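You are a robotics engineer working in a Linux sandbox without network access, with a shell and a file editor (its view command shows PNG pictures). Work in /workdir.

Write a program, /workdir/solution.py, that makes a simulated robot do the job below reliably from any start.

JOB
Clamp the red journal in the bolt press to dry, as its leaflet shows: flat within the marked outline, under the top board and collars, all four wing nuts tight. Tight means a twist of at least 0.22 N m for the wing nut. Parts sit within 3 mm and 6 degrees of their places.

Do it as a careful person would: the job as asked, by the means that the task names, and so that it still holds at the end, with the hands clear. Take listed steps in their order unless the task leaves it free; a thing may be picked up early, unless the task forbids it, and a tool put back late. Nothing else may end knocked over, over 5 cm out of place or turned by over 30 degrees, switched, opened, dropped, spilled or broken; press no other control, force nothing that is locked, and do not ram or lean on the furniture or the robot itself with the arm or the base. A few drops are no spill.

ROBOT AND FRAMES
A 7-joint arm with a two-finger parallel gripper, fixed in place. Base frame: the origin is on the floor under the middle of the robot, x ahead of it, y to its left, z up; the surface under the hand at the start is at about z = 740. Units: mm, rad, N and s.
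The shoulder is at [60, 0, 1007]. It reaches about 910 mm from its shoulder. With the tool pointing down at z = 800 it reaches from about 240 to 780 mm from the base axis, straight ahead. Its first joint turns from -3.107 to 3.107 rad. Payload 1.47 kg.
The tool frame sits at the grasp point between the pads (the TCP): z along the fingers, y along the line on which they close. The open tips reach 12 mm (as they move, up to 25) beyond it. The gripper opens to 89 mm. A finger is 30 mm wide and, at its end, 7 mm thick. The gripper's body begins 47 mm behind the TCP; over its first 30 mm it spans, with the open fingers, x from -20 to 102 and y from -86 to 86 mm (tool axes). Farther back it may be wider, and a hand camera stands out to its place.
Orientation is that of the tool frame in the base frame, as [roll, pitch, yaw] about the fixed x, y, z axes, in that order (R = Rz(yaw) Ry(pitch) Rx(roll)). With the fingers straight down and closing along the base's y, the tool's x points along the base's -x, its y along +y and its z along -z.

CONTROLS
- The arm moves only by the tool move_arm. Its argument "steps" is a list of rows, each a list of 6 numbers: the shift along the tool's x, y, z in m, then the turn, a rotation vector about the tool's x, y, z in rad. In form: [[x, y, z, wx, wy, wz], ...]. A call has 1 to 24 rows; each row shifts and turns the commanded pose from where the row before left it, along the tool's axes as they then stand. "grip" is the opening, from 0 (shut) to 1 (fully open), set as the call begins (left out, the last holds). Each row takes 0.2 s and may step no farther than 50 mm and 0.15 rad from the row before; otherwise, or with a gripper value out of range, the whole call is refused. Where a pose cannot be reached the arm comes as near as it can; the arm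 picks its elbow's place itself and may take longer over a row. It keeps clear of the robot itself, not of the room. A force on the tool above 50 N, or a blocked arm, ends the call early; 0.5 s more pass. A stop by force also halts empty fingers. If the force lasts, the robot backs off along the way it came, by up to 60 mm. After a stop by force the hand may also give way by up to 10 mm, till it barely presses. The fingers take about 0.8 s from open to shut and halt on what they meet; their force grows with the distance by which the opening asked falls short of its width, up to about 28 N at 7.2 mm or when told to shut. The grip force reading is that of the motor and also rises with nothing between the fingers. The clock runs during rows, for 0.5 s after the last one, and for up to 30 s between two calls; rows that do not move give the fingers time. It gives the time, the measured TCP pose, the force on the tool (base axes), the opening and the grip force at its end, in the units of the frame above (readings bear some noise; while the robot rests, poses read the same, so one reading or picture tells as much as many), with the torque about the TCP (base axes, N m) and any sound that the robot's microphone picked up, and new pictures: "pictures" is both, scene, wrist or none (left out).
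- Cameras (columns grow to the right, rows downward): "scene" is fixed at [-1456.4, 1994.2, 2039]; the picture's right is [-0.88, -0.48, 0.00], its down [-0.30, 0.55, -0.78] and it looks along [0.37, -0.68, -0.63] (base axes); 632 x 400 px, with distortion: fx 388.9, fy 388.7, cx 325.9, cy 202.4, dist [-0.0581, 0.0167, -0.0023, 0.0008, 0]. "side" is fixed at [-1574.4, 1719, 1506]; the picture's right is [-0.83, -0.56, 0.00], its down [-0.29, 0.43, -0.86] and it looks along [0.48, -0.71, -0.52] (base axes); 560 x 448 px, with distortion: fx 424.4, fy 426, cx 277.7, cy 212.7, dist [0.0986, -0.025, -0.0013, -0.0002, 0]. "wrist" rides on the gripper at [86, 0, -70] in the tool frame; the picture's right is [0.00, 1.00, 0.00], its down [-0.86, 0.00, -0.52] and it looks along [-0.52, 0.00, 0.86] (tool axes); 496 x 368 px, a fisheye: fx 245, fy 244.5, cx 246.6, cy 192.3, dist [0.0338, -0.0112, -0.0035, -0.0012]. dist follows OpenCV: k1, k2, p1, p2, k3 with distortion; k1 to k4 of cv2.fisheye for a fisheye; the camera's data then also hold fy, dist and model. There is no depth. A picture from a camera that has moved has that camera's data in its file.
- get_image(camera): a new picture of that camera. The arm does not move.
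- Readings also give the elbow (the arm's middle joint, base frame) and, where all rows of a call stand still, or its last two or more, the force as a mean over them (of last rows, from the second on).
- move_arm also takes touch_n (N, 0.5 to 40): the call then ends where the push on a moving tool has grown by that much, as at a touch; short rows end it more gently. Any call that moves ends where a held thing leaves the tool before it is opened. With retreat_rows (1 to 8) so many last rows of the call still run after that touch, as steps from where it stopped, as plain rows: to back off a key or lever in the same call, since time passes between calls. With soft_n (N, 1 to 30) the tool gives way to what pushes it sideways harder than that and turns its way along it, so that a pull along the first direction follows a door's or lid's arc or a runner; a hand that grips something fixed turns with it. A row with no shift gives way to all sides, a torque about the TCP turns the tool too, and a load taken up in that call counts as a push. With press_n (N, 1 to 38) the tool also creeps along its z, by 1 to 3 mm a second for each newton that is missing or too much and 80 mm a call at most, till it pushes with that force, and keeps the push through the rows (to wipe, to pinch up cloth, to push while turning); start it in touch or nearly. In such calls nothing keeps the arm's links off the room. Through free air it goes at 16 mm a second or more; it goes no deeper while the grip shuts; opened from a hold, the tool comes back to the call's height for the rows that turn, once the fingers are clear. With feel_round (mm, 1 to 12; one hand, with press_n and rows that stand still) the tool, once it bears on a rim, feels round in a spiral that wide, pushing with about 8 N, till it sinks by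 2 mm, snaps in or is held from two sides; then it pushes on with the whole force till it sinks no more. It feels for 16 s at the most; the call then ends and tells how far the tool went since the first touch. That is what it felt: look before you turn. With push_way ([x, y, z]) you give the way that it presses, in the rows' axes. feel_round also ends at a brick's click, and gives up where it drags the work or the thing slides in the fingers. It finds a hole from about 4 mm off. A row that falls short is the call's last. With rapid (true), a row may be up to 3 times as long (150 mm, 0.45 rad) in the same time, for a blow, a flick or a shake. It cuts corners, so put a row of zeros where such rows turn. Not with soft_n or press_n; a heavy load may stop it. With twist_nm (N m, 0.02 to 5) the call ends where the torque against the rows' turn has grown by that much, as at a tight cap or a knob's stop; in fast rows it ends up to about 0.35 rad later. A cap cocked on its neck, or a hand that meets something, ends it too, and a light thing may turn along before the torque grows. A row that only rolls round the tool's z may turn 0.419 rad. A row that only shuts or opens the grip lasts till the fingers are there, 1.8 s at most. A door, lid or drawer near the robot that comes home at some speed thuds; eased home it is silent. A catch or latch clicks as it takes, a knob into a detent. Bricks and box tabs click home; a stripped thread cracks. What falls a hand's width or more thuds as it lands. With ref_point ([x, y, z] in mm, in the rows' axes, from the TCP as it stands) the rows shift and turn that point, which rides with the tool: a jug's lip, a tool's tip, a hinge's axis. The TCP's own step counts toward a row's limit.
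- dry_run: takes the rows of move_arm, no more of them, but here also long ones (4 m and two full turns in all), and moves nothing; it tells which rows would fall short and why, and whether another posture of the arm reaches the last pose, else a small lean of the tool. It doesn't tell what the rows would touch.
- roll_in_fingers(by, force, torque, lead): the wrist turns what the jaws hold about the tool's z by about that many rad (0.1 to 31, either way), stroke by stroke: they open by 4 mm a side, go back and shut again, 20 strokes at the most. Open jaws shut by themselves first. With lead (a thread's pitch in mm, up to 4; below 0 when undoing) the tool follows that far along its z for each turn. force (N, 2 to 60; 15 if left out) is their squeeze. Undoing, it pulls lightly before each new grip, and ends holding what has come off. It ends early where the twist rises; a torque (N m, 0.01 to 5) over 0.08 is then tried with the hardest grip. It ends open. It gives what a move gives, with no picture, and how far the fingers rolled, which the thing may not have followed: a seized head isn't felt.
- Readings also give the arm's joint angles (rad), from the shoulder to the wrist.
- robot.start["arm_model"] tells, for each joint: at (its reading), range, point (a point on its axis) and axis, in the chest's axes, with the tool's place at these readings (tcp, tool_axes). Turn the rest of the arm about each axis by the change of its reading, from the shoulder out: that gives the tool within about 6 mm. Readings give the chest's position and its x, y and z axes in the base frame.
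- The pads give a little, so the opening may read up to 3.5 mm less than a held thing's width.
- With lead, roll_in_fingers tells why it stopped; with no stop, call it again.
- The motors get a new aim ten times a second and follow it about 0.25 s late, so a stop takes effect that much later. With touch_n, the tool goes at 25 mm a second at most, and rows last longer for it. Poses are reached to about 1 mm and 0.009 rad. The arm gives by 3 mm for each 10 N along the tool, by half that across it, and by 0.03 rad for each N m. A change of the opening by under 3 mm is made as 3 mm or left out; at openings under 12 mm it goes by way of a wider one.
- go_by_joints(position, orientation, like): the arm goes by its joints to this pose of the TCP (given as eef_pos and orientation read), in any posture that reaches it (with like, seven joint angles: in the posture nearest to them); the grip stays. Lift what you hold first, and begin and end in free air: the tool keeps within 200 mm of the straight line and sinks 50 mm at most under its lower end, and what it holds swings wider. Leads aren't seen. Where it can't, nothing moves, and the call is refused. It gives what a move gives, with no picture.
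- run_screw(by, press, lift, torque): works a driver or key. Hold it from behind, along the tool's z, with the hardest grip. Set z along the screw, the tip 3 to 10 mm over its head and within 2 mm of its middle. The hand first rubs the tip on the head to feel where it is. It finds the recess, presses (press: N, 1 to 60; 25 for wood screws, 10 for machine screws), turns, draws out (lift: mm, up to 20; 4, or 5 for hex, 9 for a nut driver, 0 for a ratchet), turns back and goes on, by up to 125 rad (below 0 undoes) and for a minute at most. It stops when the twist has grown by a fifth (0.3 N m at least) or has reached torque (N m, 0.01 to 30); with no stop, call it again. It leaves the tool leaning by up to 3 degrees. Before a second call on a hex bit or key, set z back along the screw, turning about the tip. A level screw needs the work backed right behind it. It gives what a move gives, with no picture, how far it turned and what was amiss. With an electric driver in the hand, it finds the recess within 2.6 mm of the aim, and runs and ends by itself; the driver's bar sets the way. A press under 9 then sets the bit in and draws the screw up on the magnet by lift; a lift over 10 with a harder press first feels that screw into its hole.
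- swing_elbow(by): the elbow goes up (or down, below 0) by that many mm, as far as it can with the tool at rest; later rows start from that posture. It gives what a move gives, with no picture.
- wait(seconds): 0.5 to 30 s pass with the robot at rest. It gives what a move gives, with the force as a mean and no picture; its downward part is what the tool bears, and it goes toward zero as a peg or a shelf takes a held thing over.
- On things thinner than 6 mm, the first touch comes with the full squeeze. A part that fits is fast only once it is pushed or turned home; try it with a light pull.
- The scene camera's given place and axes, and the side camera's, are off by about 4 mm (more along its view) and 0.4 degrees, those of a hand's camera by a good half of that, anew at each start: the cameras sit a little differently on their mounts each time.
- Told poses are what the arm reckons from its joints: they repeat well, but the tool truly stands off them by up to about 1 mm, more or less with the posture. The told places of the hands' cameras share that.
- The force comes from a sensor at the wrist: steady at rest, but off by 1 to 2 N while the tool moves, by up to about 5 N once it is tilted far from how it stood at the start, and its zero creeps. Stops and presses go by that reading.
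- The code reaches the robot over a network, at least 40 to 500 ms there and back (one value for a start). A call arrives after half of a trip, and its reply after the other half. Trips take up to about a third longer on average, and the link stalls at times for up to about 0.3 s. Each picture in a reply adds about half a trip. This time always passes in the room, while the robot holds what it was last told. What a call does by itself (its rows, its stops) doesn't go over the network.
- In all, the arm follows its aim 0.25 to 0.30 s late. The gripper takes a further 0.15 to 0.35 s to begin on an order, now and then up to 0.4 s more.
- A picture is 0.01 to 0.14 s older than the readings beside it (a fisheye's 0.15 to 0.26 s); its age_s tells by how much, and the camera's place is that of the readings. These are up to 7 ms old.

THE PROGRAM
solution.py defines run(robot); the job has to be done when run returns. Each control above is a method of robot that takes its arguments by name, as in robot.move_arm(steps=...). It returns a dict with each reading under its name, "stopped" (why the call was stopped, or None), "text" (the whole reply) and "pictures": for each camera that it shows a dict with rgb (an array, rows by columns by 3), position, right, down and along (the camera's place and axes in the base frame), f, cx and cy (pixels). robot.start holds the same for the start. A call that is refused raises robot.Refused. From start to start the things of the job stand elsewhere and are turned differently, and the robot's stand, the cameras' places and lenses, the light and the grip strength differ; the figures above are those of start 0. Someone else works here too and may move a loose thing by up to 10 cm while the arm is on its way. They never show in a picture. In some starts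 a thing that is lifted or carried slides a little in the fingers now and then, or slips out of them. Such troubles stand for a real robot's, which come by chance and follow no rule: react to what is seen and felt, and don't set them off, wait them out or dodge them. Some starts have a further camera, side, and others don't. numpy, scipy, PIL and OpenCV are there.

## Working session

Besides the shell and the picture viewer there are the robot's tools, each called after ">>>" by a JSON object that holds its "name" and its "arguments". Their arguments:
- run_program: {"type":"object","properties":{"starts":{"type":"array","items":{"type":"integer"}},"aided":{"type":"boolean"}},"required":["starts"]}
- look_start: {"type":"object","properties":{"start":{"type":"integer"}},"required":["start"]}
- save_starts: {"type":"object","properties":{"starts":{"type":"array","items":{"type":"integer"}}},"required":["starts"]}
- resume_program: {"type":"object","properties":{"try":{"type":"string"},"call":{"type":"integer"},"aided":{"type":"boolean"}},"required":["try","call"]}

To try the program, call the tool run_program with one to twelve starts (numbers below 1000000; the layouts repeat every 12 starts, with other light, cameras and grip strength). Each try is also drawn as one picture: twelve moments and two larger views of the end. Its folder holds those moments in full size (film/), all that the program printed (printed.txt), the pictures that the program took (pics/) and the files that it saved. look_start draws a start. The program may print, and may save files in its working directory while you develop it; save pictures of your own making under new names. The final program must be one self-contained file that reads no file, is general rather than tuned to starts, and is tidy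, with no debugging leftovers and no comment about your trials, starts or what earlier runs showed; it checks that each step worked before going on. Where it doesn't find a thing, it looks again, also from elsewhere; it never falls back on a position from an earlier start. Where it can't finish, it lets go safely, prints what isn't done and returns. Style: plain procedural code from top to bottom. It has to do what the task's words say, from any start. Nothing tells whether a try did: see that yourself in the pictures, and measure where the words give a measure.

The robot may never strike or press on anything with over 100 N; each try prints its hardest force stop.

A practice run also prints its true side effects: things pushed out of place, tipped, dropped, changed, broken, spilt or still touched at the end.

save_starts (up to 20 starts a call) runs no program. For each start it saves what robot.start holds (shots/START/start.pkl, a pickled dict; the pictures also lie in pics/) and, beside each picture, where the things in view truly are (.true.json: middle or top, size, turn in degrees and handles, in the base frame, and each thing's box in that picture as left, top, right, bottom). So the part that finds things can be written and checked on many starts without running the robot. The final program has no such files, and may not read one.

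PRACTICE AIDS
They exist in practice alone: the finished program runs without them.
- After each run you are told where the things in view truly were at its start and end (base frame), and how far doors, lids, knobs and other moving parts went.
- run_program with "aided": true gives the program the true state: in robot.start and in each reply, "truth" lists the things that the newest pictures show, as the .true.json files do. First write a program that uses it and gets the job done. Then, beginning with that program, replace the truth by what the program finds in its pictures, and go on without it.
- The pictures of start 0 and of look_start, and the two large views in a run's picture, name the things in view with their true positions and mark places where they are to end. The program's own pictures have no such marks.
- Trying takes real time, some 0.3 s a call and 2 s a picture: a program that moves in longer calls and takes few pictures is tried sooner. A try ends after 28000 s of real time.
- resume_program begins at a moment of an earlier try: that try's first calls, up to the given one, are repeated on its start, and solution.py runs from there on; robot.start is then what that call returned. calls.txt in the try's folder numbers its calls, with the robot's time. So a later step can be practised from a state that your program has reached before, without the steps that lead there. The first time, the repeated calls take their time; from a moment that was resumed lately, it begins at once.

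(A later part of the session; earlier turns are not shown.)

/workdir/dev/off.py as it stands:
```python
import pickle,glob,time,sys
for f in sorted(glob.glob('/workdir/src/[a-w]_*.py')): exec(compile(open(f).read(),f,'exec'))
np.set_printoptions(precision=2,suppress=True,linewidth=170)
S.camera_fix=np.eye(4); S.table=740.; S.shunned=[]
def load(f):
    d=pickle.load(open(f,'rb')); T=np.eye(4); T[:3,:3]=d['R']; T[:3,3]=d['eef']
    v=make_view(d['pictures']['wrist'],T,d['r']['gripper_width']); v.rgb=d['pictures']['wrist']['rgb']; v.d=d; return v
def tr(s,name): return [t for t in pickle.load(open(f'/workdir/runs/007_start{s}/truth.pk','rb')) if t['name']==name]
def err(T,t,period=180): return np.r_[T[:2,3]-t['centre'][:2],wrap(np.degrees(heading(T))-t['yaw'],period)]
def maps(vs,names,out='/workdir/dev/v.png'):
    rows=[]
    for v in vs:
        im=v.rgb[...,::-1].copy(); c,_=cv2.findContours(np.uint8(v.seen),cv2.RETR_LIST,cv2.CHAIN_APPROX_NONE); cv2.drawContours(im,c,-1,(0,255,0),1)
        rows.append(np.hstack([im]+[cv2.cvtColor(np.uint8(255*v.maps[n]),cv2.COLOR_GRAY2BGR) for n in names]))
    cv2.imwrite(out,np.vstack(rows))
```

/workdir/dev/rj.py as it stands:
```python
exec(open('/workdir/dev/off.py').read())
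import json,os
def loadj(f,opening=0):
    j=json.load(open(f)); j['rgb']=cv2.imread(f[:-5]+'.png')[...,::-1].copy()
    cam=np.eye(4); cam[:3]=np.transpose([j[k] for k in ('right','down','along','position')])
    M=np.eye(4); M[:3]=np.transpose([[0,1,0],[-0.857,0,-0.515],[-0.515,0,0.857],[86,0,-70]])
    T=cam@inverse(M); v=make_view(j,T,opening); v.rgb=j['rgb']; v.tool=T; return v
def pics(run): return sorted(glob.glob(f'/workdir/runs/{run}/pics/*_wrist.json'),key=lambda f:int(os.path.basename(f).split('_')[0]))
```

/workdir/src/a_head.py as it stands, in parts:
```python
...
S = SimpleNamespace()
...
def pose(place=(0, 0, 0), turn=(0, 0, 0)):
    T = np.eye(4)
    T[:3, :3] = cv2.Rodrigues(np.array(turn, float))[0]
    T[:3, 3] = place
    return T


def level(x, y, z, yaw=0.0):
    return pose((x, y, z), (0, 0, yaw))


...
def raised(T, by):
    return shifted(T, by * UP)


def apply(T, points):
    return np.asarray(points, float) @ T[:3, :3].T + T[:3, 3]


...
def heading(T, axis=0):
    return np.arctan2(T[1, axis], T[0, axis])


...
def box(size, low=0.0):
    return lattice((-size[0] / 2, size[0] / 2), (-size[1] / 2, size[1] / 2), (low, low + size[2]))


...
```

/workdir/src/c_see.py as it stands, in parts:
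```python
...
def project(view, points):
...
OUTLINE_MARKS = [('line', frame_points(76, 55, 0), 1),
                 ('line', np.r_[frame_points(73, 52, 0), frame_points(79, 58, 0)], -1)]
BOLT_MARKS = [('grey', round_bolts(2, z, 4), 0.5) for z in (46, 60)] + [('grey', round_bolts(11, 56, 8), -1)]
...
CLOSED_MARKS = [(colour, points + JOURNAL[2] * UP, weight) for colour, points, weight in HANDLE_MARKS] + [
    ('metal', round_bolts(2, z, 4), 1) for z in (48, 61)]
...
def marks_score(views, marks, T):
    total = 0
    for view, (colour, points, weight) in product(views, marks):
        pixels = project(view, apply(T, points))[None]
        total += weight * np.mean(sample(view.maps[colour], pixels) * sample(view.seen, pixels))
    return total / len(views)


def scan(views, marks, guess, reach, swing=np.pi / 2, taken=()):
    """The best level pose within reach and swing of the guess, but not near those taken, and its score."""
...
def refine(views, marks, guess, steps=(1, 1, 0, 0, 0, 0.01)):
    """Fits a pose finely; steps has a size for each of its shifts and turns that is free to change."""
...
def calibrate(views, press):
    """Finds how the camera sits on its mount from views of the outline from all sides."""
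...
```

View /workdir/dev/v.png

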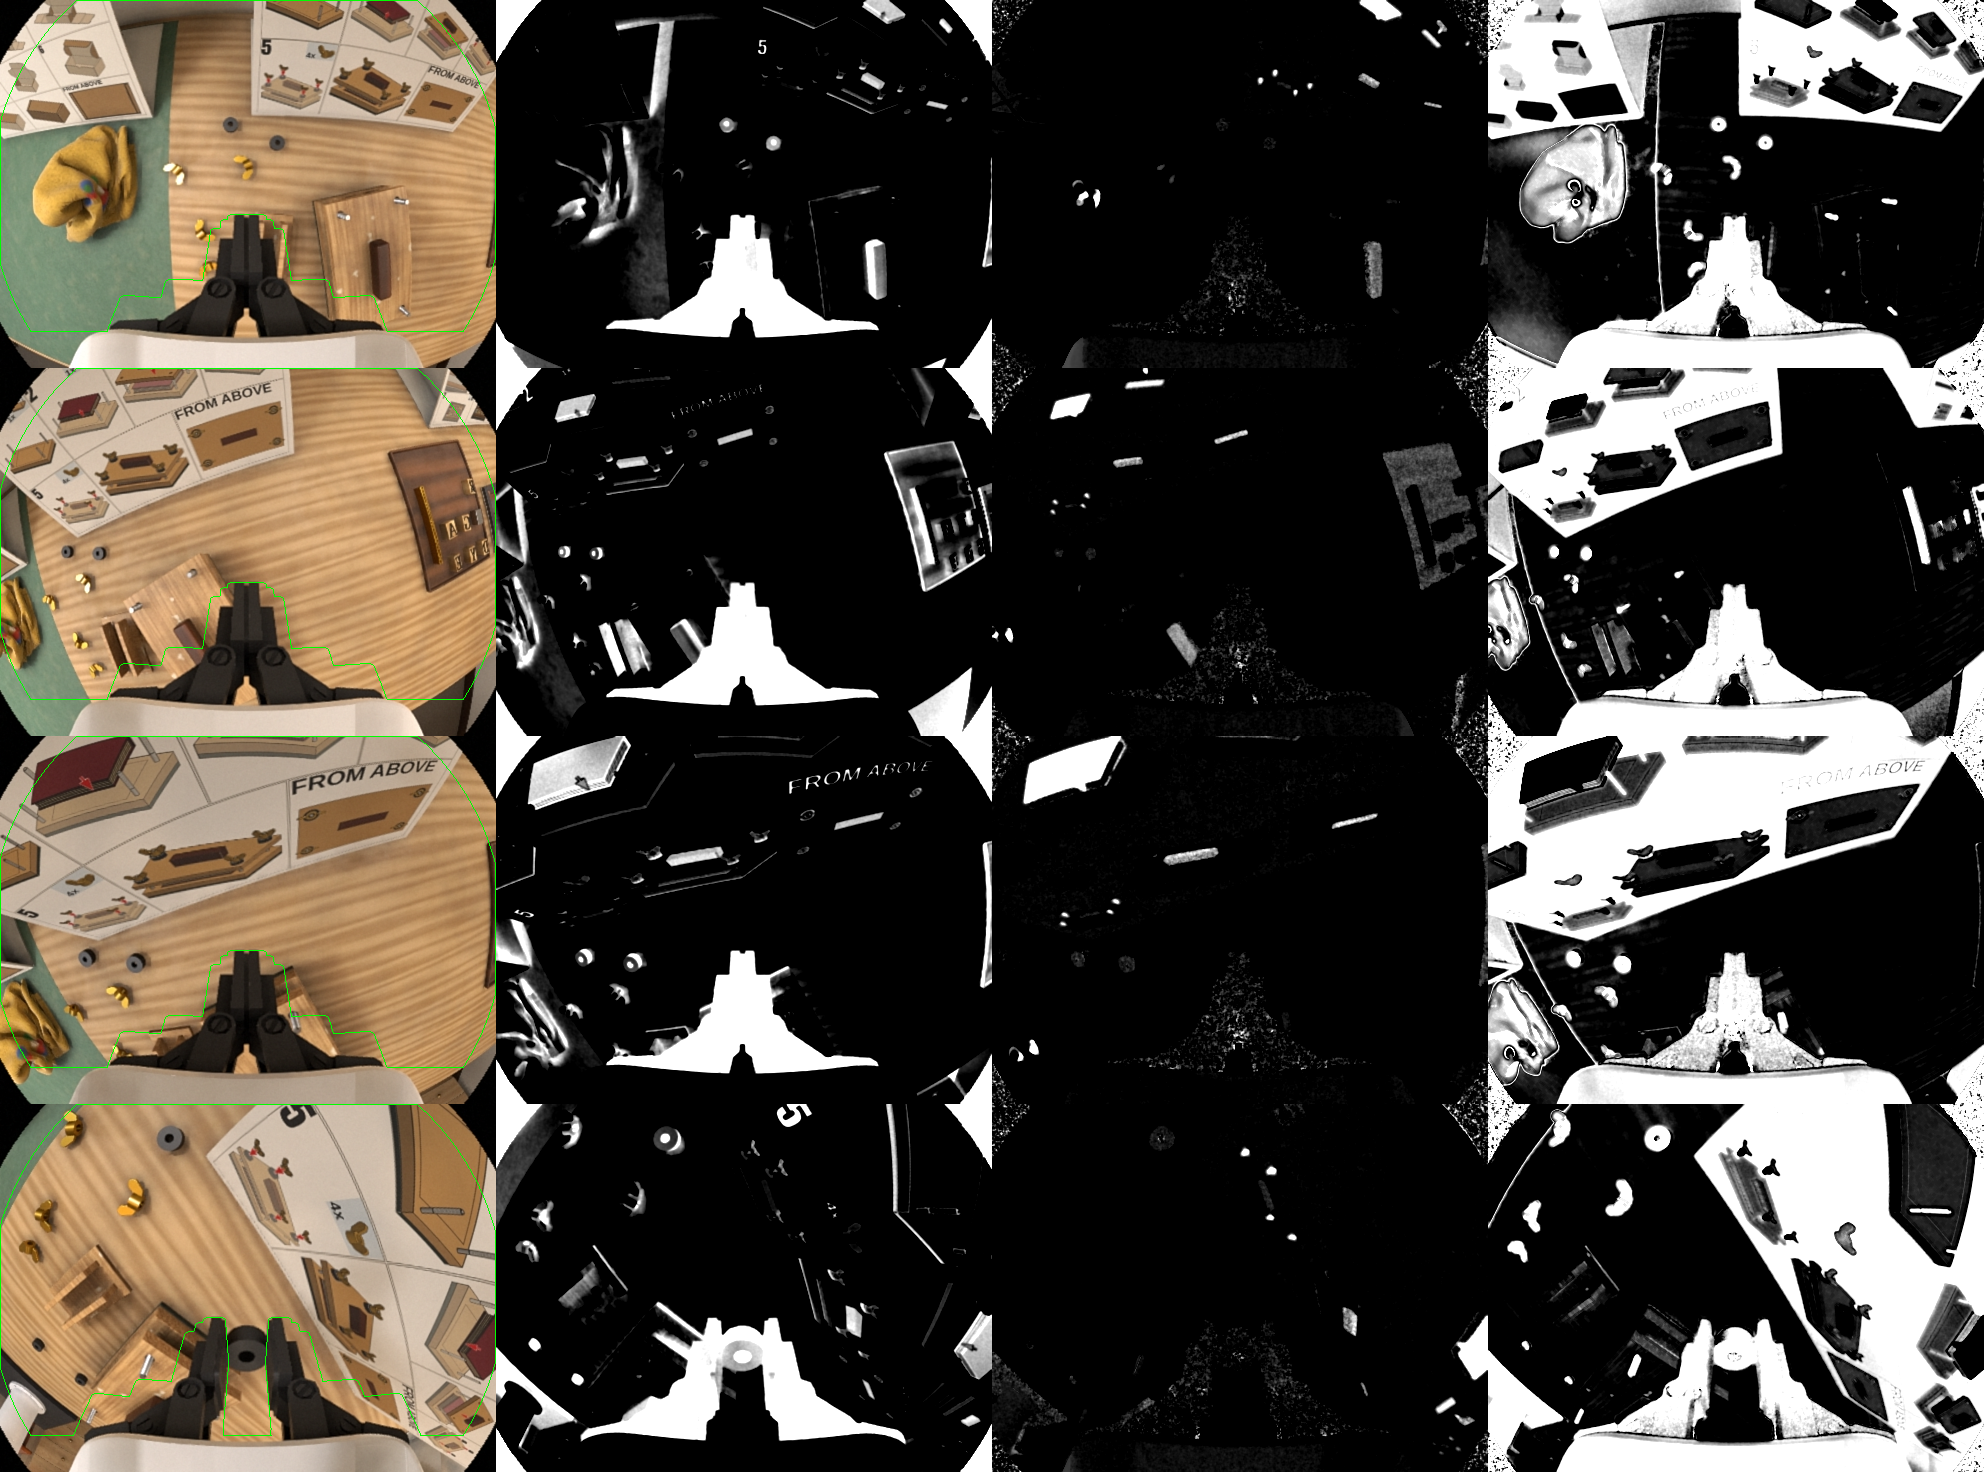

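```bash
cd /workdir && cat > dev/t50.py <<'E'
exec(open('/workdir/dev/rj.py').read())
P='/workdir/runs/030_start420/pics/%03d_wrist.json'
def show(T): return np.r_[T[:3,3],np.degrees(heading(T))]
for sv,cv_ in (((4,6,9,13,17,19),(23,28,33,38)),((43,47,49,52,55,58),(62,67,72,77))):
    S.camera_fix=np.eye(4)
    vs=[loadj(P%n) for n in sv]
    T,s=scan(vs,BOLT_MARKS+OUTLINE_MARKS,level(560,-40,774),460); print('press',show(T),s)
    cs=[loadj(P%n) for n in cv_]
    for v in cs:
        r,sc=scan([v],OUTLINE_MARKS,T,14,0.06); f,sf=refine([v],OUTLINE_MARKS,r,(1,1,2,0,0,0.01)); print('   ',show(r),sc,show(f),sf)
    p,miss=calibrate(cs,T); print('cal',show(p),miss,S.camera_fix[:3,3],cv2.Rodrigues(S.camera_fix[:3,:3])[0].ravel()*57.3)
    p,miss=calibrate(cs,p); print('cal',show(p),miss,S.camera_fix[:3,3],cv2.Rodrigues(S.camera_fix[:3,:3])[0].ravel()*57.3)
vs=[loadj(P%n) for n in (357,360,362,365,368,370)]
T,s=scan(vs,CLOSED_MARKS,level(560,-40,774),460); print(show(T),s)
T2,s2=scan(vs,CLOSED_MARKS,level(550,-85,774),40); print(show(T2),s2)
T2,s2=scan(vs,CLOSED_MARKS,level(814,-117,774),40); print(show(T2),s2)
maps(cs,['line','light'])
E
python3 dev/t50.py
```

```text
press [548.  -86.  774.   11.5] 0.6924314
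    [545.   -88.   774.    11.33] 0.23865895 [542.07 -87.28 780.04  11.63] 0.30775734782218933
    [546.   -87.   774.    11.33] 0.25943875 [546.87 -87.15 779.24  11.51] 0.3699108958244324
    [551.   -84.   774.    11.33] 0.20336084 [552.42 -84.63 777.86  11.54] 0.2601156234741211
    [550.   -85.   774.    11.33] 0.22363281 [549.22 -84.64 778.49  11.35] 0.31070616841316223
cal [547.58 -86.05 774.    11.11] 1.4203313901304853 [-11.69  -3.43   4.69] [-0.17  3.19  0.81]
cal [549.96 -85.2  774.    12.3 ] 0.696365197278439 [-15.02  -2.35   5.7 ] [0.33 3.52 0.85]
press [548.  -86.  774.   11.5] 0.6965421
    [550.   -86.   774.    11.33] 0.23446243 [550.38 -85.43 778.72  11.63] 0.34150853753089905
    [547.   -87.   774.    11.33] 0.2456782 [547.19 -87.3  779.15  11.57] 0.3602225184440613
    [551.   -84.   774.    11.33] 0.19568391 [552.93 -84.73 778.31  11.44] 0.26613783836364746
    [550.   -85.   774.    11.33] 0.23845205 [549.1  -84.72 778.6   11.42] 0.3124725818634033
cal [549.86 -85.45 774.    11.38] 0.3905498558945055 [-0.08 -2.32  3.67] [ 0.03 -0.05  0.18]
cal [548.   -85.91 774.    11.12] 0.44993811618513746 [-0.11 -1.    3.04] [ 0.57 -0.31  0.32]
[980.   -16.   774.    65.52] 3.367801
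[552.  -85.  774.   11.5] 3.1796238
[ 818.   -115.    774.     88.44] 3.3337553
```

View /workdir/dev/v.png

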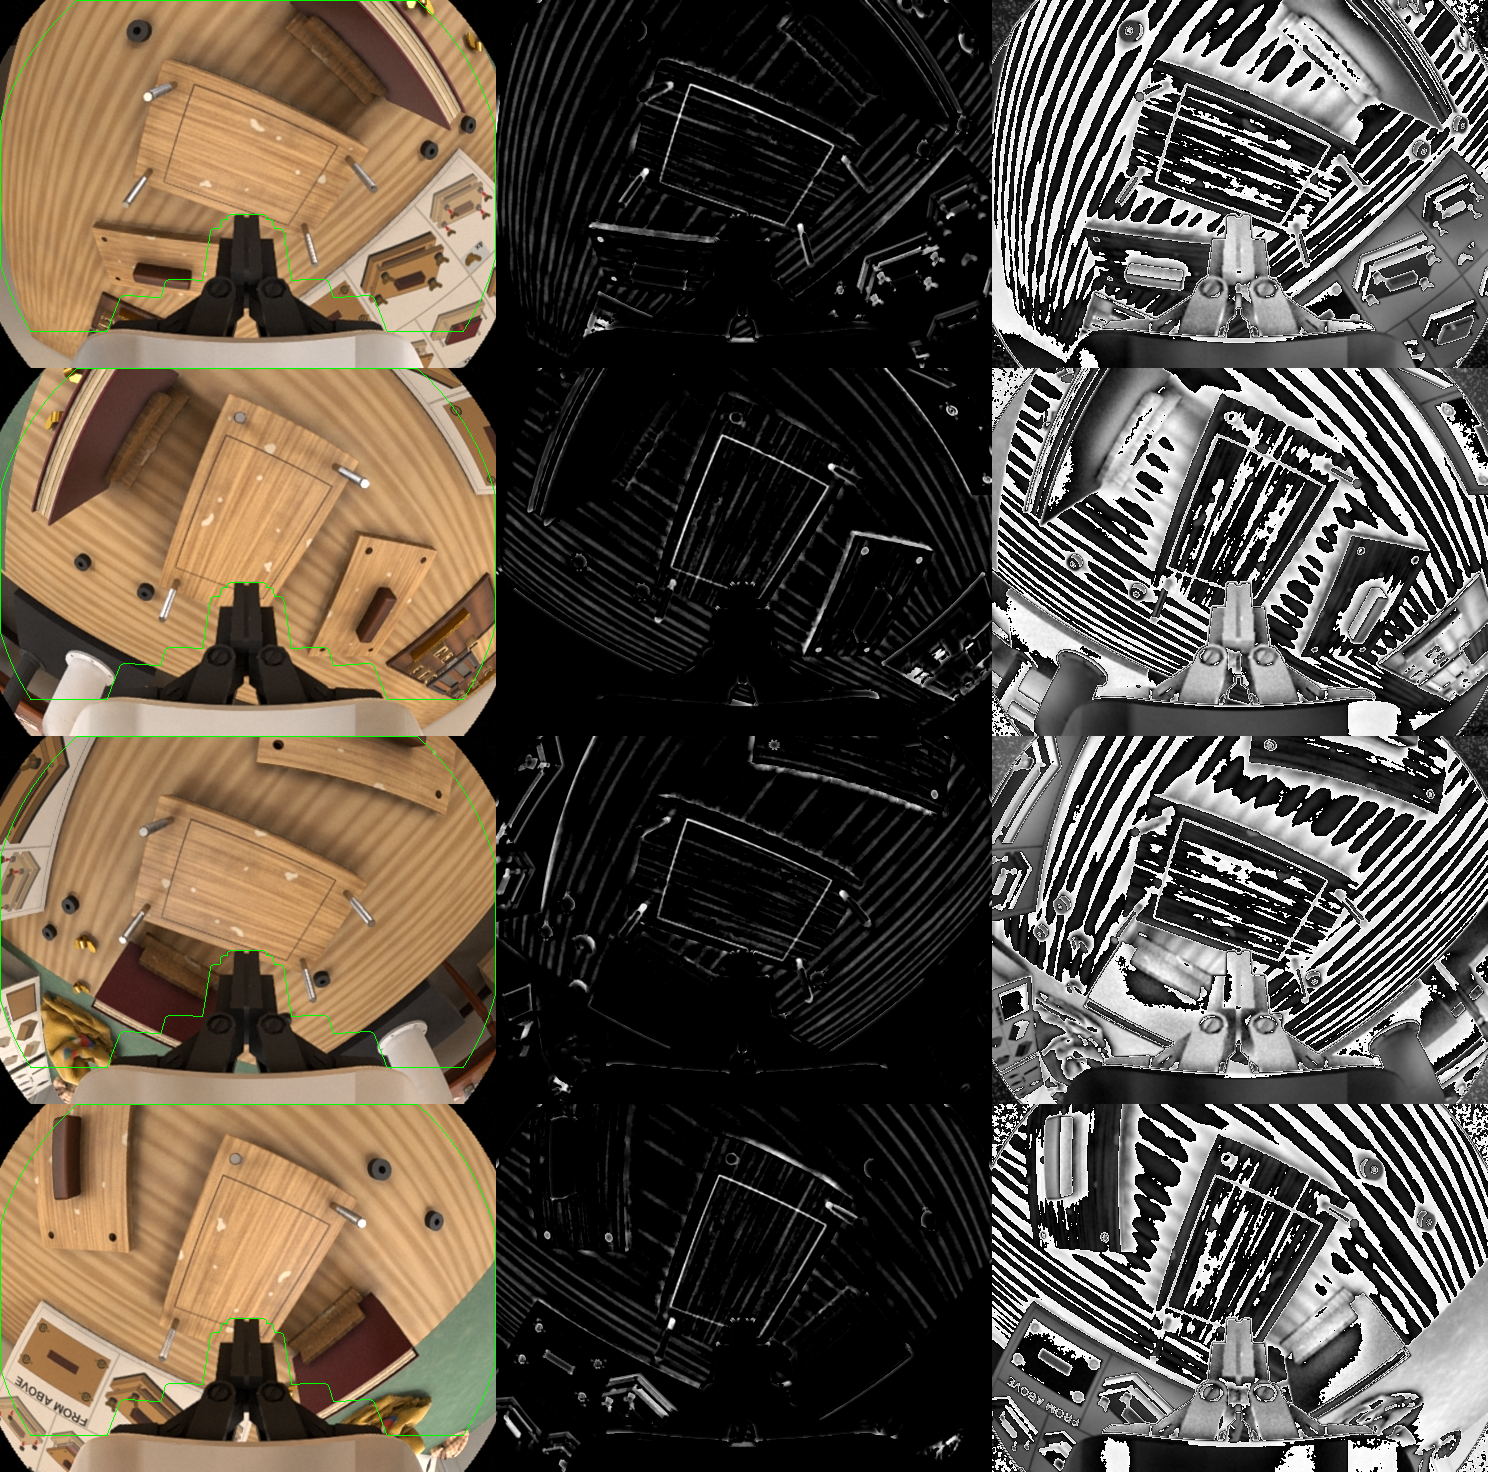

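```bash
cd /workdir && ls runs | sed 's/_start.*//' | uniq -c | tr '\n' ' '; du -sh runs; cat > dev/t51.py <<'E'
exec(open('/workdir/dev/rj.py').read())
def show(T): return np.r_[T[:3,3],np.degrees(heading(T))]
def cal2(views, press):
    corners = box((152, 110, 0))
    pixels = []; sc=[]
    for view in views:
        rough = [scan([view], OUTLINE_MARKS, raised(press, off), 12, 0.04)[0] for off in range(-9, 10, 3)]
        T, s = max((refine([view], OUTLINE_MARKS, r, (1, 1, 2, 0, 0, 0.01)) for r in rough), key=lambda f: f[1])
        pixels.append(project(view, apply(T, corners))); sc.append(s)
    def misses(x):
        S.camera_fix = pose(x[:3], x[3:6] / 200)
        outline = apply(press @ level(x[6], x[7], 0, x[8] / 100), corners)
        return np.r_[np.ravel([project(view, outline) - seen for view, seen in zip(views, pixels)]), x[:6] / 10]
    x = least_squares(misses, np.zeros(9), loss='soft_l1', f_scale=0.4).x
    return press @ level(x[6], x[7], 0, x[8] / 100), np.median(np.abs(misses(x)))
def rep(tag,cs,p,miss,t):
    print('  ',tag,show(p),'%.2f'%miss,S.camera_fix[:3,3],cv2.Rodrigues(S.camera_fix[:3,:3])[0].ravel()*57.3,np.array([marks_score([v],OUTLINE_MARKS,p) for v in cs]),'%.1fs'%(time.time()-t))
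for run in sys.argv[1:]:
    run=os.path.basename(run); fs=pics(run)[1:]
    S.camera_fix=np.eye(4)
    vs=[loadj(f) for f in fs[:6]]; cs=[loadj(f) for f in fs[6:10]]
    T,s=scan(vs,BOLT_MARKS+OUTLINE_MARKS,level(560,-40,774),460); print(run,show(T),s)
    for tag,f in (('old',calibrate),('new',cal2)):
        S.camera_fix=np.eye(4); p=T
        for k in range(2):
            t=time.time(); p,miss=f(cs,p); rep(tag,cs,p,miss,t)
E
python3 dev/t51.py runs/030_start420 runs/030_start412 runs/030_start413
```

```text
      1 002       1 003       1 004       1 005       1 006      12 007       1 008       1 009       1 010       1 011       2 012       1 013       1 014       1 015      12 016       6 017       6 018       1 019      12 020       6 024      12 025       8 026       6 027       6 028      12 029      12 030 9.5G	runs
030_start420 [548.  -86.  774.   11.5] 0.6924314
   old [547.58 -86.05 774.    11.11] 1.42 [-11.69  -3.43   4.69] [-0.17  3.19  0.81] [0.17 0.07 0.07 0.  ] 0.1s
   old [549.96 -85.2  774.    12.3 ] 0.70 [-15.02  -2.35   5.7 ] [0.33 3.52 0.85] [ 0.32 -0.03  0.12  0.17] 0.1s
   new [548.12 -85.91 774.    11.52] 0.05 [ 0.35  1.41 -6.31] [ 0.01  0.04 -0.02] [0.55 0.56 0.52 0.52] 0.7s
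   new [548.1  -85.92 774.    11.49] 0.06 [ 0.31  1.54 -6.33] [0.04 0.04 0.01] [0.55 0.56 0.52 0.51] 0.7s
030_start412 [ 456.   -122.    774.      3.31] 0.88602024
   old [ 454.85 -123.53  774.      3.35] 0.05 [ 0.44  0.73 -1.33] [-0.03  0.09 -0.04] [0.44 0.44 0.47 0.44] 0.1s
   old [ 454.85 -123.52  774.      3.34] 0.05 [ 0.27  0.61 -1.32] [-0.06  0.12 -0.  ] [0.44 0.44 0.47 0.44] 0.1s
   new [ 454.88 -123.54  774.      3.36] 0.06 [ 0.48  0.77 -1.34] [-0.02  0.08 -0.04] [0.44 0.44 0.47 0.44] 0.7s
   new [ 454.87 -123.53  774.      3.37] 0.04 [ 0.36  0.69 -1.31] [-0.04  0.1  -0.03] [0.44 0.44 0.47 0.44] 0.7s
030_start413 [ 556.   -128.    774.    -80.18] 0.84158784
   old [ 554.97 -126.91  774.    -79.53] 0.07 [-0.83  1.95 -2.04] [ 0.05 -0.09 -0.07] [0.59 0.57 0.54 0.59] 0.1s
   old [ 554.96 -126.92  774.    -79.47] 0.07 [-0.53  2.11 -2.01] [ 0.08 -0.15 -0.14] [0.59 0.57 0.54 0.59] 0.1s
   new [ 554.98 -126.9   774.    -79.52] 0.08 [-0.84  1.97 -2.05] [ 0.05 -0.09 -0.08] [0.59 0.57 0.54 0.59] 0.7s
   new [ 554.97 -126.91  774.    -79.48] 0.08 [-0.54  2.11 -2.05] [ 0.09 -0.15 -0.15] [0.59 0.57 0.54 0.59] 0.7s
```

```bash
cd /workdir && (python3 dev/t51.py runs/029_start* > /tmp/a.txt & python3 dev/t51.py runs/030_start* > /tmp/b.txt; wait); cat /tmp/a.txt /tmp/b.txt | awk 'NR%5==1{printf "%s\n",$1} NR%5==3||NR%5==0{print}'
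```

```text
029_start300
   old [548.4  -86.05 774.    11.75] 0.09 [-0.05 -0.8  -0.2 ] [-0.09  0.16  0.03] [0.52 0.53 0.54 0.51] 0.1s
   new [548.4  -86.05 774.    11.76] 0.09 [-0.04 -0.78 -0.27] [-0.08  0.16  0.02] [0.52 0.53 0.54 0.51] 0.8s
029_start301
   old [596.79 -25.94 774.   -89.45] 0.12 [-1.82  1.91 -0.14] [ 0.05 -0.31  0.47] [0.55 0.55 0.55 0.55] 0.1s
   new [596.78 -25.95 774.   -89.46] 0.12 [-1.78  1.86 -0.12] [ 0.03 -0.32  0.48] [0.55 0.55 0.55 0.55] 0.7s
029_start302
   old [ 529.91 -203.48  774.     16.07] 0.17 [-2.37 -0.33  1.92] [ 0.07 -0.07  0.66] [0.59 0.59 0.55 0.55] 0.1s
   new [ 529.91 -203.47  774.     16.06] 0.16 [-2.27 -0.31  1.98] [ 0.07 -0.09  0.65] [0.59 0.59 0.55 0.55] 0.8s
029_start303
   old [ 540.69 -162.06  774.      7.71] 0.08 [ 1.38  1.56 -2.13] [ 0.07  0.1  -0.46] [0.64 0.61 0.67 0.63] 0.1s
   new [ 540.7  -162.06  774.      7.7 ] 0.06 [ 1.48  1.61 -2.15] [ 0.08  0.08 -0.47] [0.64 0.61 0.67 0.63] 0.8s
029_start304
   old [ 454.42 -123.42  774.      2.98] 0.10 [ 0.9  -1.41  2.5 ] [ 0.08 -0.04  0.24] [0.68 0.69 0.69 0.65] 0.1s
   new [ 454.42 -123.42  774.      2.94] 0.10 [ 0.93 -1.36  2.52] [ 0.1  -0.05  0.28] [0.68 0.69 0.69 0.65] 0.7s
029_start305
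   old [ 552.05 -126.46  774.    -79.18] 0.07 [ 0.6  -0.35  3.01] [ 0.05  0.21 -0.29] [0.67 0.72 0.66 0.66] 0.1s
   new [ 552.08 -126.46  774.    -79.15] 0.06 [ 0.64 -0.3   2.99] [ 0.06  0.21 -0.31] [0.67 0.72 0.66 0.66] 0.8s
029_start306
   old [572.3   29.22 774.    87.96] 0.13 [-2.22  0.6   2.03] [0.13 0.01 0.04] [0.59 0.56 0.56 0.55] 0.1s
   new [572.29  29.19 774.    88.  ] 0.14 [-2.22  0.49  2.06] [0.11 0.01 0.02] [0.59 0.56 0.56 0.55] 0.7s
029_start307
   old [ 622.09 -169.97  774.     18.62] 0.15 [-1.63  1.87 -4.4 ] [-0.06 -0.28  0.11] [0.69 0.65 0.65 0.63] 0.1s
   new [ 622.09 -169.96  774.     18.6 ] 0.12 [-2.15  2.17 -4.47] [ 0.   -0.18  0.15] [0.69 0.65 0.65 0.63] 0.8s
029_start308
   old [465.12   6.44 774.    55.77] 0.09 [ 0.17 -1.25  2.54] [ 0.07 -0.01 -0.18] [0.54 0.49 0.54 0.5 ] 0.1s
   new [465.11   6.43 774.    55.77] 0.08 [ 0.13 -1.28  2.58] [ 0.07 -0.   -0.17] [0.54 0.49 0.54 0.5 ] 0.8s
029_start309
   old [542.85 -86.97 774.    10.75] 0.07 [ 0.05 -0.98 -2.95] [-0.01 -0.01  0.07] [0.6  0.61 0.62 0.6 ] 0.1s
   new [542.86 -86.97 774.    10.74] 0.08 [-0.02 -1.11 -2.94] [-0.04  0.    0.07] [0.6  0.61 0.62 0.6 ] 0.7s
029_start310
   old [ 609.75 -182.68  774.     54.18] 0.08 [2.06 0.64 3.53] [ 0.07  0.14 -0.15] [0.51 0.51 0.5  0.5 ] 0.1s
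   new [ 609.76 -182.68  774.     54.18] 0.10 [2.12 0.68 3.57] [ 0.08  0.13 -0.15] [0.51 0.51 0.5  0.5 ] 0.7s
029_start311
   old [ 539.73 -168.92  774.    -90.1 ] 0.07 [-2.39  1.43  4.71] [ 0.11 -0.15  0.21] [0.44 0.46 0.45 0.48] 0.1s
   new [ 539.71 -168.93  774.    -90.08] 0.08 [-2.36  1.47  4.72] [ 0.12 -0.16  0.21] [0.44 0.46 0.45 0.47] 0.7s
030_start412
   old [ 454.85 -123.52  774.      3.34] 0.05 [ 0.27  0.61 -1.32] [-0.06  0.12 -0.  ] [0.44 0.44 0.47 0.44] 0.1s
   new [ 454.87 -123.53  774.      3.37] 0.04 [ 0.36  0.69 -1.31] [-0.04  0.1  -0.03] [0.44 0.44 0.47 0.44] 0.8s
030_start413
   old [ 554.96 -126.92  774.    -79.47] 0.07 [-0.53  2.11 -2.01] [ 0.08 -0.15 -0.14] [0.59 0.57 0.54 0.59] 0.1s
   new [ 554.97 -126.91  774.    -79.48] 0.08 [-0.54  2.11 -2.05] [ 0.09 -0.15 -0.15] [0.59 0.57 0.54 0.59] 0.8s
030_start414
   old [572.53  29.   774.    88.23] 0.13 [ 0.68 -0.63  2.41] [ 0.05  0.07 -0.18] [0.41 0.43 0.42 0.42] 0.1s
   new [572.53  29.01 774.    88.21] 0.14 [ 0.63 -0.57  2.39] [ 0.07  0.07 -0.17] [0.41 0.43 0.42 0.42] 0.7s
030_start415
   old [ 623.11 -169.85  774.     19.41] 0.09 [0.76 4.22 0.22] [ 0.01  0.33 -0.05] [0.68 0.65 0.68 0.65] 0.1s
   new [ 623.11 -169.85  774.     19.41] 0.10 [0.72 4.27 0.22] [ 0.02  0.34 -0.06] [0.68 0.65 0.67 0.65] 0.8s
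030_start416
   old [462.8    5.86 774.    55.52] 0.09 [-0.59  0.73  1.6 ] [ 0.05 -0.01 -0.01] [0.74 0.67 0.72 0.67] 0.1s
   new [462.8    5.87 774.    55.53] 0.09 [-0.58  0.76  1.58] [ 0.06 -0.01 -0.01] [0.74 0.67 0.72 0.67] 0.8s
030_start417
   old [546.74 -86.55 774.    10.86] 0.06 [0.98 3.77 0.25] [-0.    0.03 -0.03] [0.55 0.5  0.46 0.5 ] 0.1s
   new [546.72 -86.56 774.    10.88] 0.07 [1.   3.84 0.22] [ 0.02  0.03 -0.05] [0.55 0.5  0.46 0.5 ] 0.8s
030_start418
   old [ 609.81 -182.55  774.     53.71] 0.06 [-0.7  -0.58  1.54] [ 0.11 -0.02  0.11] [0.36 0.39 0.44 0.38] 0.1s
   new [ 609.8  -182.55  774.     53.73] 0.06 [-0.73 -0.58  1.5 ] [ 0.1  -0.01  0.11] [0.36 0.39 0.44 0.38] 0.8s
030_start419
   old [ 538.24 -170.85  774.    -90.1 ] 0.08 [1.1  1.68 0.33] [-0.15  0.15  0.  ] [0.35 0.36 0.37 0.38] 0.1s
   new [ 538.25 -170.87  774.    -90.09] 0.08 [1.06 1.7  0.33] [-0.14  0.16  0.01] [0.35 0.36 0.37 0.38] 0.7s
030_start420
   old [549.96 -85.2  774.    12.3 ] 0.70 [-15.02  -2.35   5.7 ] [0.33 3.52 0.85] [ 0.32 -0.03  0.12  0.17] 0.1s
   new [548.1  -85.92 774.    11.49] 0.06 [ 0.31  1.54 -6.33] [0.04 0.04 0.01] [0.55 0.56 0.52 0.51] 0.8s
030_start421
   old [599.08 -28.31 774.   -89.06] 0.08 [ 1.57 -0.47  6.37] [-0.12  0.14 -0.14] [0.67 0.62 0.66 0.68] 0.1s
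   new [599.07 -28.3  774.   -89.08] 0.07 [ 1.58 -0.48  6.38] [-0.13  0.13 -0.12] [0.67 0.62 0.66 0.68] 0.7s
030_start422
   old [ 530.38 -200.67  774.     16.22] 0.10 [ 0.49 -2.53  0.56] [-0.06  0.17  0.17] [0.6  0.58 0.59 0.58] 0.1s
   new [ 530.36 -200.66  774.     16.24] 0.10 [ 0.47 -2.59  0.58] [-0.07  0.17  0.16] [0.6  0.58 0.59 0.58] 0.8s
030_start423
   old [ 540.78 -160.2   774.      7.08] 0.07 [0.57 1.11 4.5 ] [-0.04  0.12  0.01] [0.36 0.38 0.38 0.38] 0.1s
   new [ 540.77 -160.21  774.      7.09] 0.08 [0.64 1.21 4.54] [-0.02  0.1   0.  ] [0.36 0.38 0.38 0.38] 0.8s
```

```bash
cd /workdir && cat dev/tail.py; cat dev/t31.py; cat dev/sub.py; cat dev/stress.py dev/stress2.py
```

```text
# ======== development logging (not part of the final program)
import pickle as _pk, traceback as _tb, time as _time, sys as _sys
np.set_printoptions(precision=2, suppress=True, linewidth=200)
_log = None
_n = [0]
def LOG(*a):
    global _log
    if _log is None: _log = open('log.txt', 'w')
    print(*a, file=_log, flush=True)
def _fmt(x):
    if isinstance(x, np.ndarray) and x.shape == (4, 4): return f'<{x[0,3]:.1f} {x[1,3]:.1f} {x[2,3]:.1f} y{np.degrees(heading(x)):.1f} z{x[2,2]:.2f}>'
    if isinstance(x, (tuple, list)): return '(' + ', '.join(_fmt(e) for e in x[:8]) + ')'
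    if isinstance(x, (float, np.floating)): return f'{x:.2f}'
    if isinstance(x, SimpleNamespace): return f'{x.kind}{_fmt(x.pose)}' if hasattr(x, 'pose') else f'{_fmt(x.tool)} o{x.opening} {getattr(x, "purpose", "")} w{x.width}' if hasattr(x, 'tool') else 'ns'
    return str(x)[:70] if not callable(x) else x.__name__
class _Robot:
    def __init__(s, r): s.r = r; s.start = r.start; s.Refused = r.Refused
    def __getattr__(s, name):
        def call(**k):
            _n[0] += 1
            try: r = getattr(s.r, name)(**k)
            except s.r.Refused as e: LOG('REFUSED', name, e, np.array(k.get('like', [])), S.joints); raise
            f = _sys._getframe(1); st = []
            while f and f.f_code.co_name not in ('work', 'run') and len(st) < 12:
                if f.f_code.co_name not in ('w', 'send', '<listcomp>', 'run'): st.append(f.f_code.co_name)
                f = f.f_back
            o = {a: b for a, b in k.items() if a not in ('steps', 'position', 'orientation', 'like', 'push_way', 'ref_point', 'pictures')}
            extra = [l for l in r['text'].split('\n') if not any(l.startswith(p) for p in ('time_s', 'eef_pos', 'orientation', 'contact_force', 'torque', 'gripper_', 'joint', 'elbow', 'chest', 'stopped', 'mean force', 'pic', 'wrist'))]
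            LOG(f"  #{_n[0]} {r['time_s']} {'<'.join(st[:3])} n{len(k.get('steps', []))} {_fmt([f'{a}={_fmt(b)}' for a, b in o.items()]) if o else ''} {r['eef_pos']} y{np.degrees(r['orientation'][2]):.1f} F{r['contact_force']} Tz{r['torque'][2]} w{r['gripper_width']}/{r['gripper_force']:.0f}", ('q' + str(np.array(r['joint angles']))) if name != 'move_arm' or 'twist_nm' in k else '', (r['stopped'] or '')[:(260 if 'twist_nm' in k else 75)], *extra)
            return r
        return call
def _trace(name, show_args=False):
    fn = globals()[name]
    def w(*a, **k):
        t = _time.process_time()
        try: r = fn(*a, **k)
        except Setback as e: LOG(f'{name} SETBACK {e}'); raise
        LOG(f'{name}', _fmt([x for x in a if not isinstance(x, (list, SimpleNamespace)) or hasattr(x, 'pose')]) if show_args else '', '->', _fmt(r), f'cpu{_time.process_time() - t:.1f}')
        return r
    w.__name__ = name; globals()[name] = w
for _f in ('calibrate', 'find_parts', 'locate', 'plan_part', 'plan_board', 'plan_journal', 'slip_over_bolts', 'find'): _trace(_f)
for _f in ('fit_part', 'push_journal', 'turn_nut', 'start_nut', 'put_collar_on', 'run_nut_down', 'mount', 'work', 'check_bolt', 'free_hand'): _trace(_f, True)
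_fs = fit_solids
def fit_solids(view, colour, solids, guess, turn_step):
    r = _fs(view, colour, solids, guess, turn_step)
    if _sys._getframe(1).f_code.co_name in ('bolts_offset', 'fit_press'): LOG('bolts', _fmt(guess), '->', _fmt(r))
    return r
_rh = refit_held_board
def refit_held_board(*a):
    g = S.held.grip; _rh(*a); d = inverse(g) @ S.held.grip; LOG('held moved', d[:3, 3], np.degrees(turn_between(np.eye(4), d)))
_look = look
def look():
    v = _look(); f = _sys._getframe(1)
    while f.f_code.co_name in ('look_from', 'look_down_on', '<listcomp>', 'w'): f = f.f_back
    name = f'v{_n[0]:04d}_{f.f_code.co_name}'
    _pk.dump(dict(pictures={'wrist': S.reply['pictures']['wrist']}, eef=S.tool[:3, 3], R=S.tool[:3, :3], r={'gripper_width': S.opening}, truth=S.reply.get('truth'),
                  fix=S.camera_fix, press=S.press, table=S.table, held=S.held, collars=set(S.collars), board_on=S.board_on, nuts=S.nuts), open(name + '.pkl', 'wb'))
    if S.nuts: LOG('nuts', {b: (round(float(n.height), 1), round(float(np.degrees(n.yaw + heading(S.press))) % 180), n.offset[:2].round(1).tolist()) for b, n in S.nuts.items()})
    if S.reply.get('truth'):
        LOG('truth', ' | '.join(f"{t['name'].split()[-1]} {t['centre']} {t['yaw']:.0f} t{t['tilt']}" for t in S.reply['truth'] if 'centre' in t and t['name'] in ('bolt press', 'red journal', 'top board', 'wing nut', 'black collar') and np.hypot(t['centre'][0] - S.tool[0, 3], t['centre'][1] - S.tool[1, 3]) < 110))
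    return v
_run = run
def run(robot):
    try: _run(_Robot(robot))
    except Exception: LOG(_tb.format_exc()); print(_tb.format_exc()[-600:])
    LOG('END', S.reply['time_s'])
_trace('slide_clear', True); _trace('put_aside'); _trace('stand_up')
exec(open('/workdir/dev/off.py').read())
import copy
rng=np.random.default_rng(0)
for d in sorted(glob.glob('/workdir/runs/01[78]_start*')):
    fs=sorted(glob.glob(d+'/v*.pkl')); E=[];E0=[];bad=[];SV=[]
    for k,f in enumerate(fs):
        if 'measure_press' not in f: continue
        v=load(f); P=v.d
        T={t['name']:t for t in P['truth']}
        if not P['board_on'] or 'bolt press' not in T: continue
        S.camera_fix,S.press,S.table,S.board_on,S.collars,S.nuts=P['fix'],P['press'],P['table'],True,P['collars'],P['nuts']
        t=T['bolt press']
        if False:
            p,sc=scan([load(x) for x in fs[k-6:k]],CLOSED_MARKS,level(560,-40,S.table+34),460); SV.append(np.r_[err(p,t),sc].round(1).tolist())
        yaw=np.radians(t['yaw']); yaw+=np.pi*(abs(wrap(yaw-heading(S.press)))>1.57)
        S.press=level(*(t['centre'][:2]+rng.uniform(-10,10,2)),S.press[2,3],yaw+rng.uniform(-.1,.1))
        E0.append(err(scan([v],CLOSED_MARKS,S.press,20,.2)[0],t))
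        try: fit_press(v)
        except Setback: bad.append(f[-24:-18])
        E.append(err(S.press,t))
        on=lambda n,z:{b for b in range(4) for o in P['truth'] if o['name']==n and o['centre'][2]>z and np.hypot(*(apply(S.press,BOLTS[b])[:2]-o['centre'][:2]))<6}
        if not (on('wing nut',830)<=set(S.nuts) and len(S.nuts)<=max(len(on('wing nut',830)),len(P['nuts'])) and on('black collar',815)<=S.collars): bad.append((f[-24:-18],S.collars,set(S.nuts)))
    print(d[-11:],len(E),'scan',np.abs(E0).max(0),'fit',np.abs(E).max(0),bad,SV)
def sub(f,a,b):
    f='/workdir/src/'+f; s=open(f).read(); assert s.count(a)==1,(f,a,s.count(a)); open(f,'w').write(s.replace(a,b))

def between(f,a,b,new):
    f='/workdir/src/'+f; s=open(f).read(); i=s.index(a); j=s.index(b,i) if b else len(s); open(f,'w').write(s[:i]+new+s[j:])
_rng = np.random.default_rng(); _dropped = set(); _mount = mount
def mount(bolt, *a):
    key = (S.held.kind, bolt)
    if key not in _dropped and key in (('collar', 3), ('nut', 0), ('nut', 1), ('nut', 2), ('nut', 3)):
        _dropped.add(key)
        p = apply(S.press, (_rng.uniform(-120, 120), _rng.uniform(-85, 85), 0)); p[2] = S.table + 190
        travel(*choose([(0, tool_pose(p, azimuth(p) + t)) for t in (0, 1, -1)], [], 0)); LOG('DROP', key, p)
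        open_to(45); send([STILL] * 3); raise Setback('TEST drop')
    return _mount(bolt, *a)
_tp = take_part
def take_part(kind):
    if kind not in _dropped:
        _dropped.add(kind); p = min(loose(kind), key=lambda part: apart(part.pose, S.press)); look_closely(p); slide_clear(p)
    _tp(kind)
def run_nut_down(bolt): pass
def tighten_nuts(): pass
_rng = np.random.default_rng(); _dropped = set(); _mount = mount; _force = [0]
def mount(bolt, *a):
    key = (S.held.kind, bolt)
    if key not in _dropped and key in (('collar', 3), ('nut', 1), ('nut', 2), ('nut', 3)):
        _dropped.add(key); opts = []
        for _ in range(30):
            s = _rng.choice([-1, 1])
            p, yaw = ((_rng.uniform(-100, 100), s * 90, 0), np.pi / 2) if _rng.random() < 0.6 else ((s * 134, _rng.uniform(-60, 60), 0), 0)
            p = apply(S.press, p); p[2] = S.table + 75
            out = np.arctan2(*(S.press[:2, :2] @ (s * toward(yaw)[:2]))[::-1])
            opts += [(_rng.random() * 3 + 3 * (dz > 0), tool_pose(p + dz * UP, out + t, tilt)) for t, tilt in ((0, -0.4), (np.pi, 0.4)) for dz in (0, 25)]
        tool, q = choose(opts, [round(S.opening)], 70); travel(raised(tool, 70), q); feel_to(tool); LOG('DROP', key, tool[:3, 3])
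        open_to(S.opening + 12); send([STILL] * 3); _force[0] = 1; raise Setback('TEST drop')
    return _mount(bolt, *a)
_tp = take_part
def take_part(kind):
    if _force[0]:
        _force[0] = 0; S.pushed = False; p = min(loose(kind), key=lambda part: apart(part.pose, S.press)); look_closely(p); LOG('FORCED', _fmt(p)); slide_clear(p)
    _tp(kind)
def run_nut_down(bolt): pass
def tighten_nuts(): pass
```

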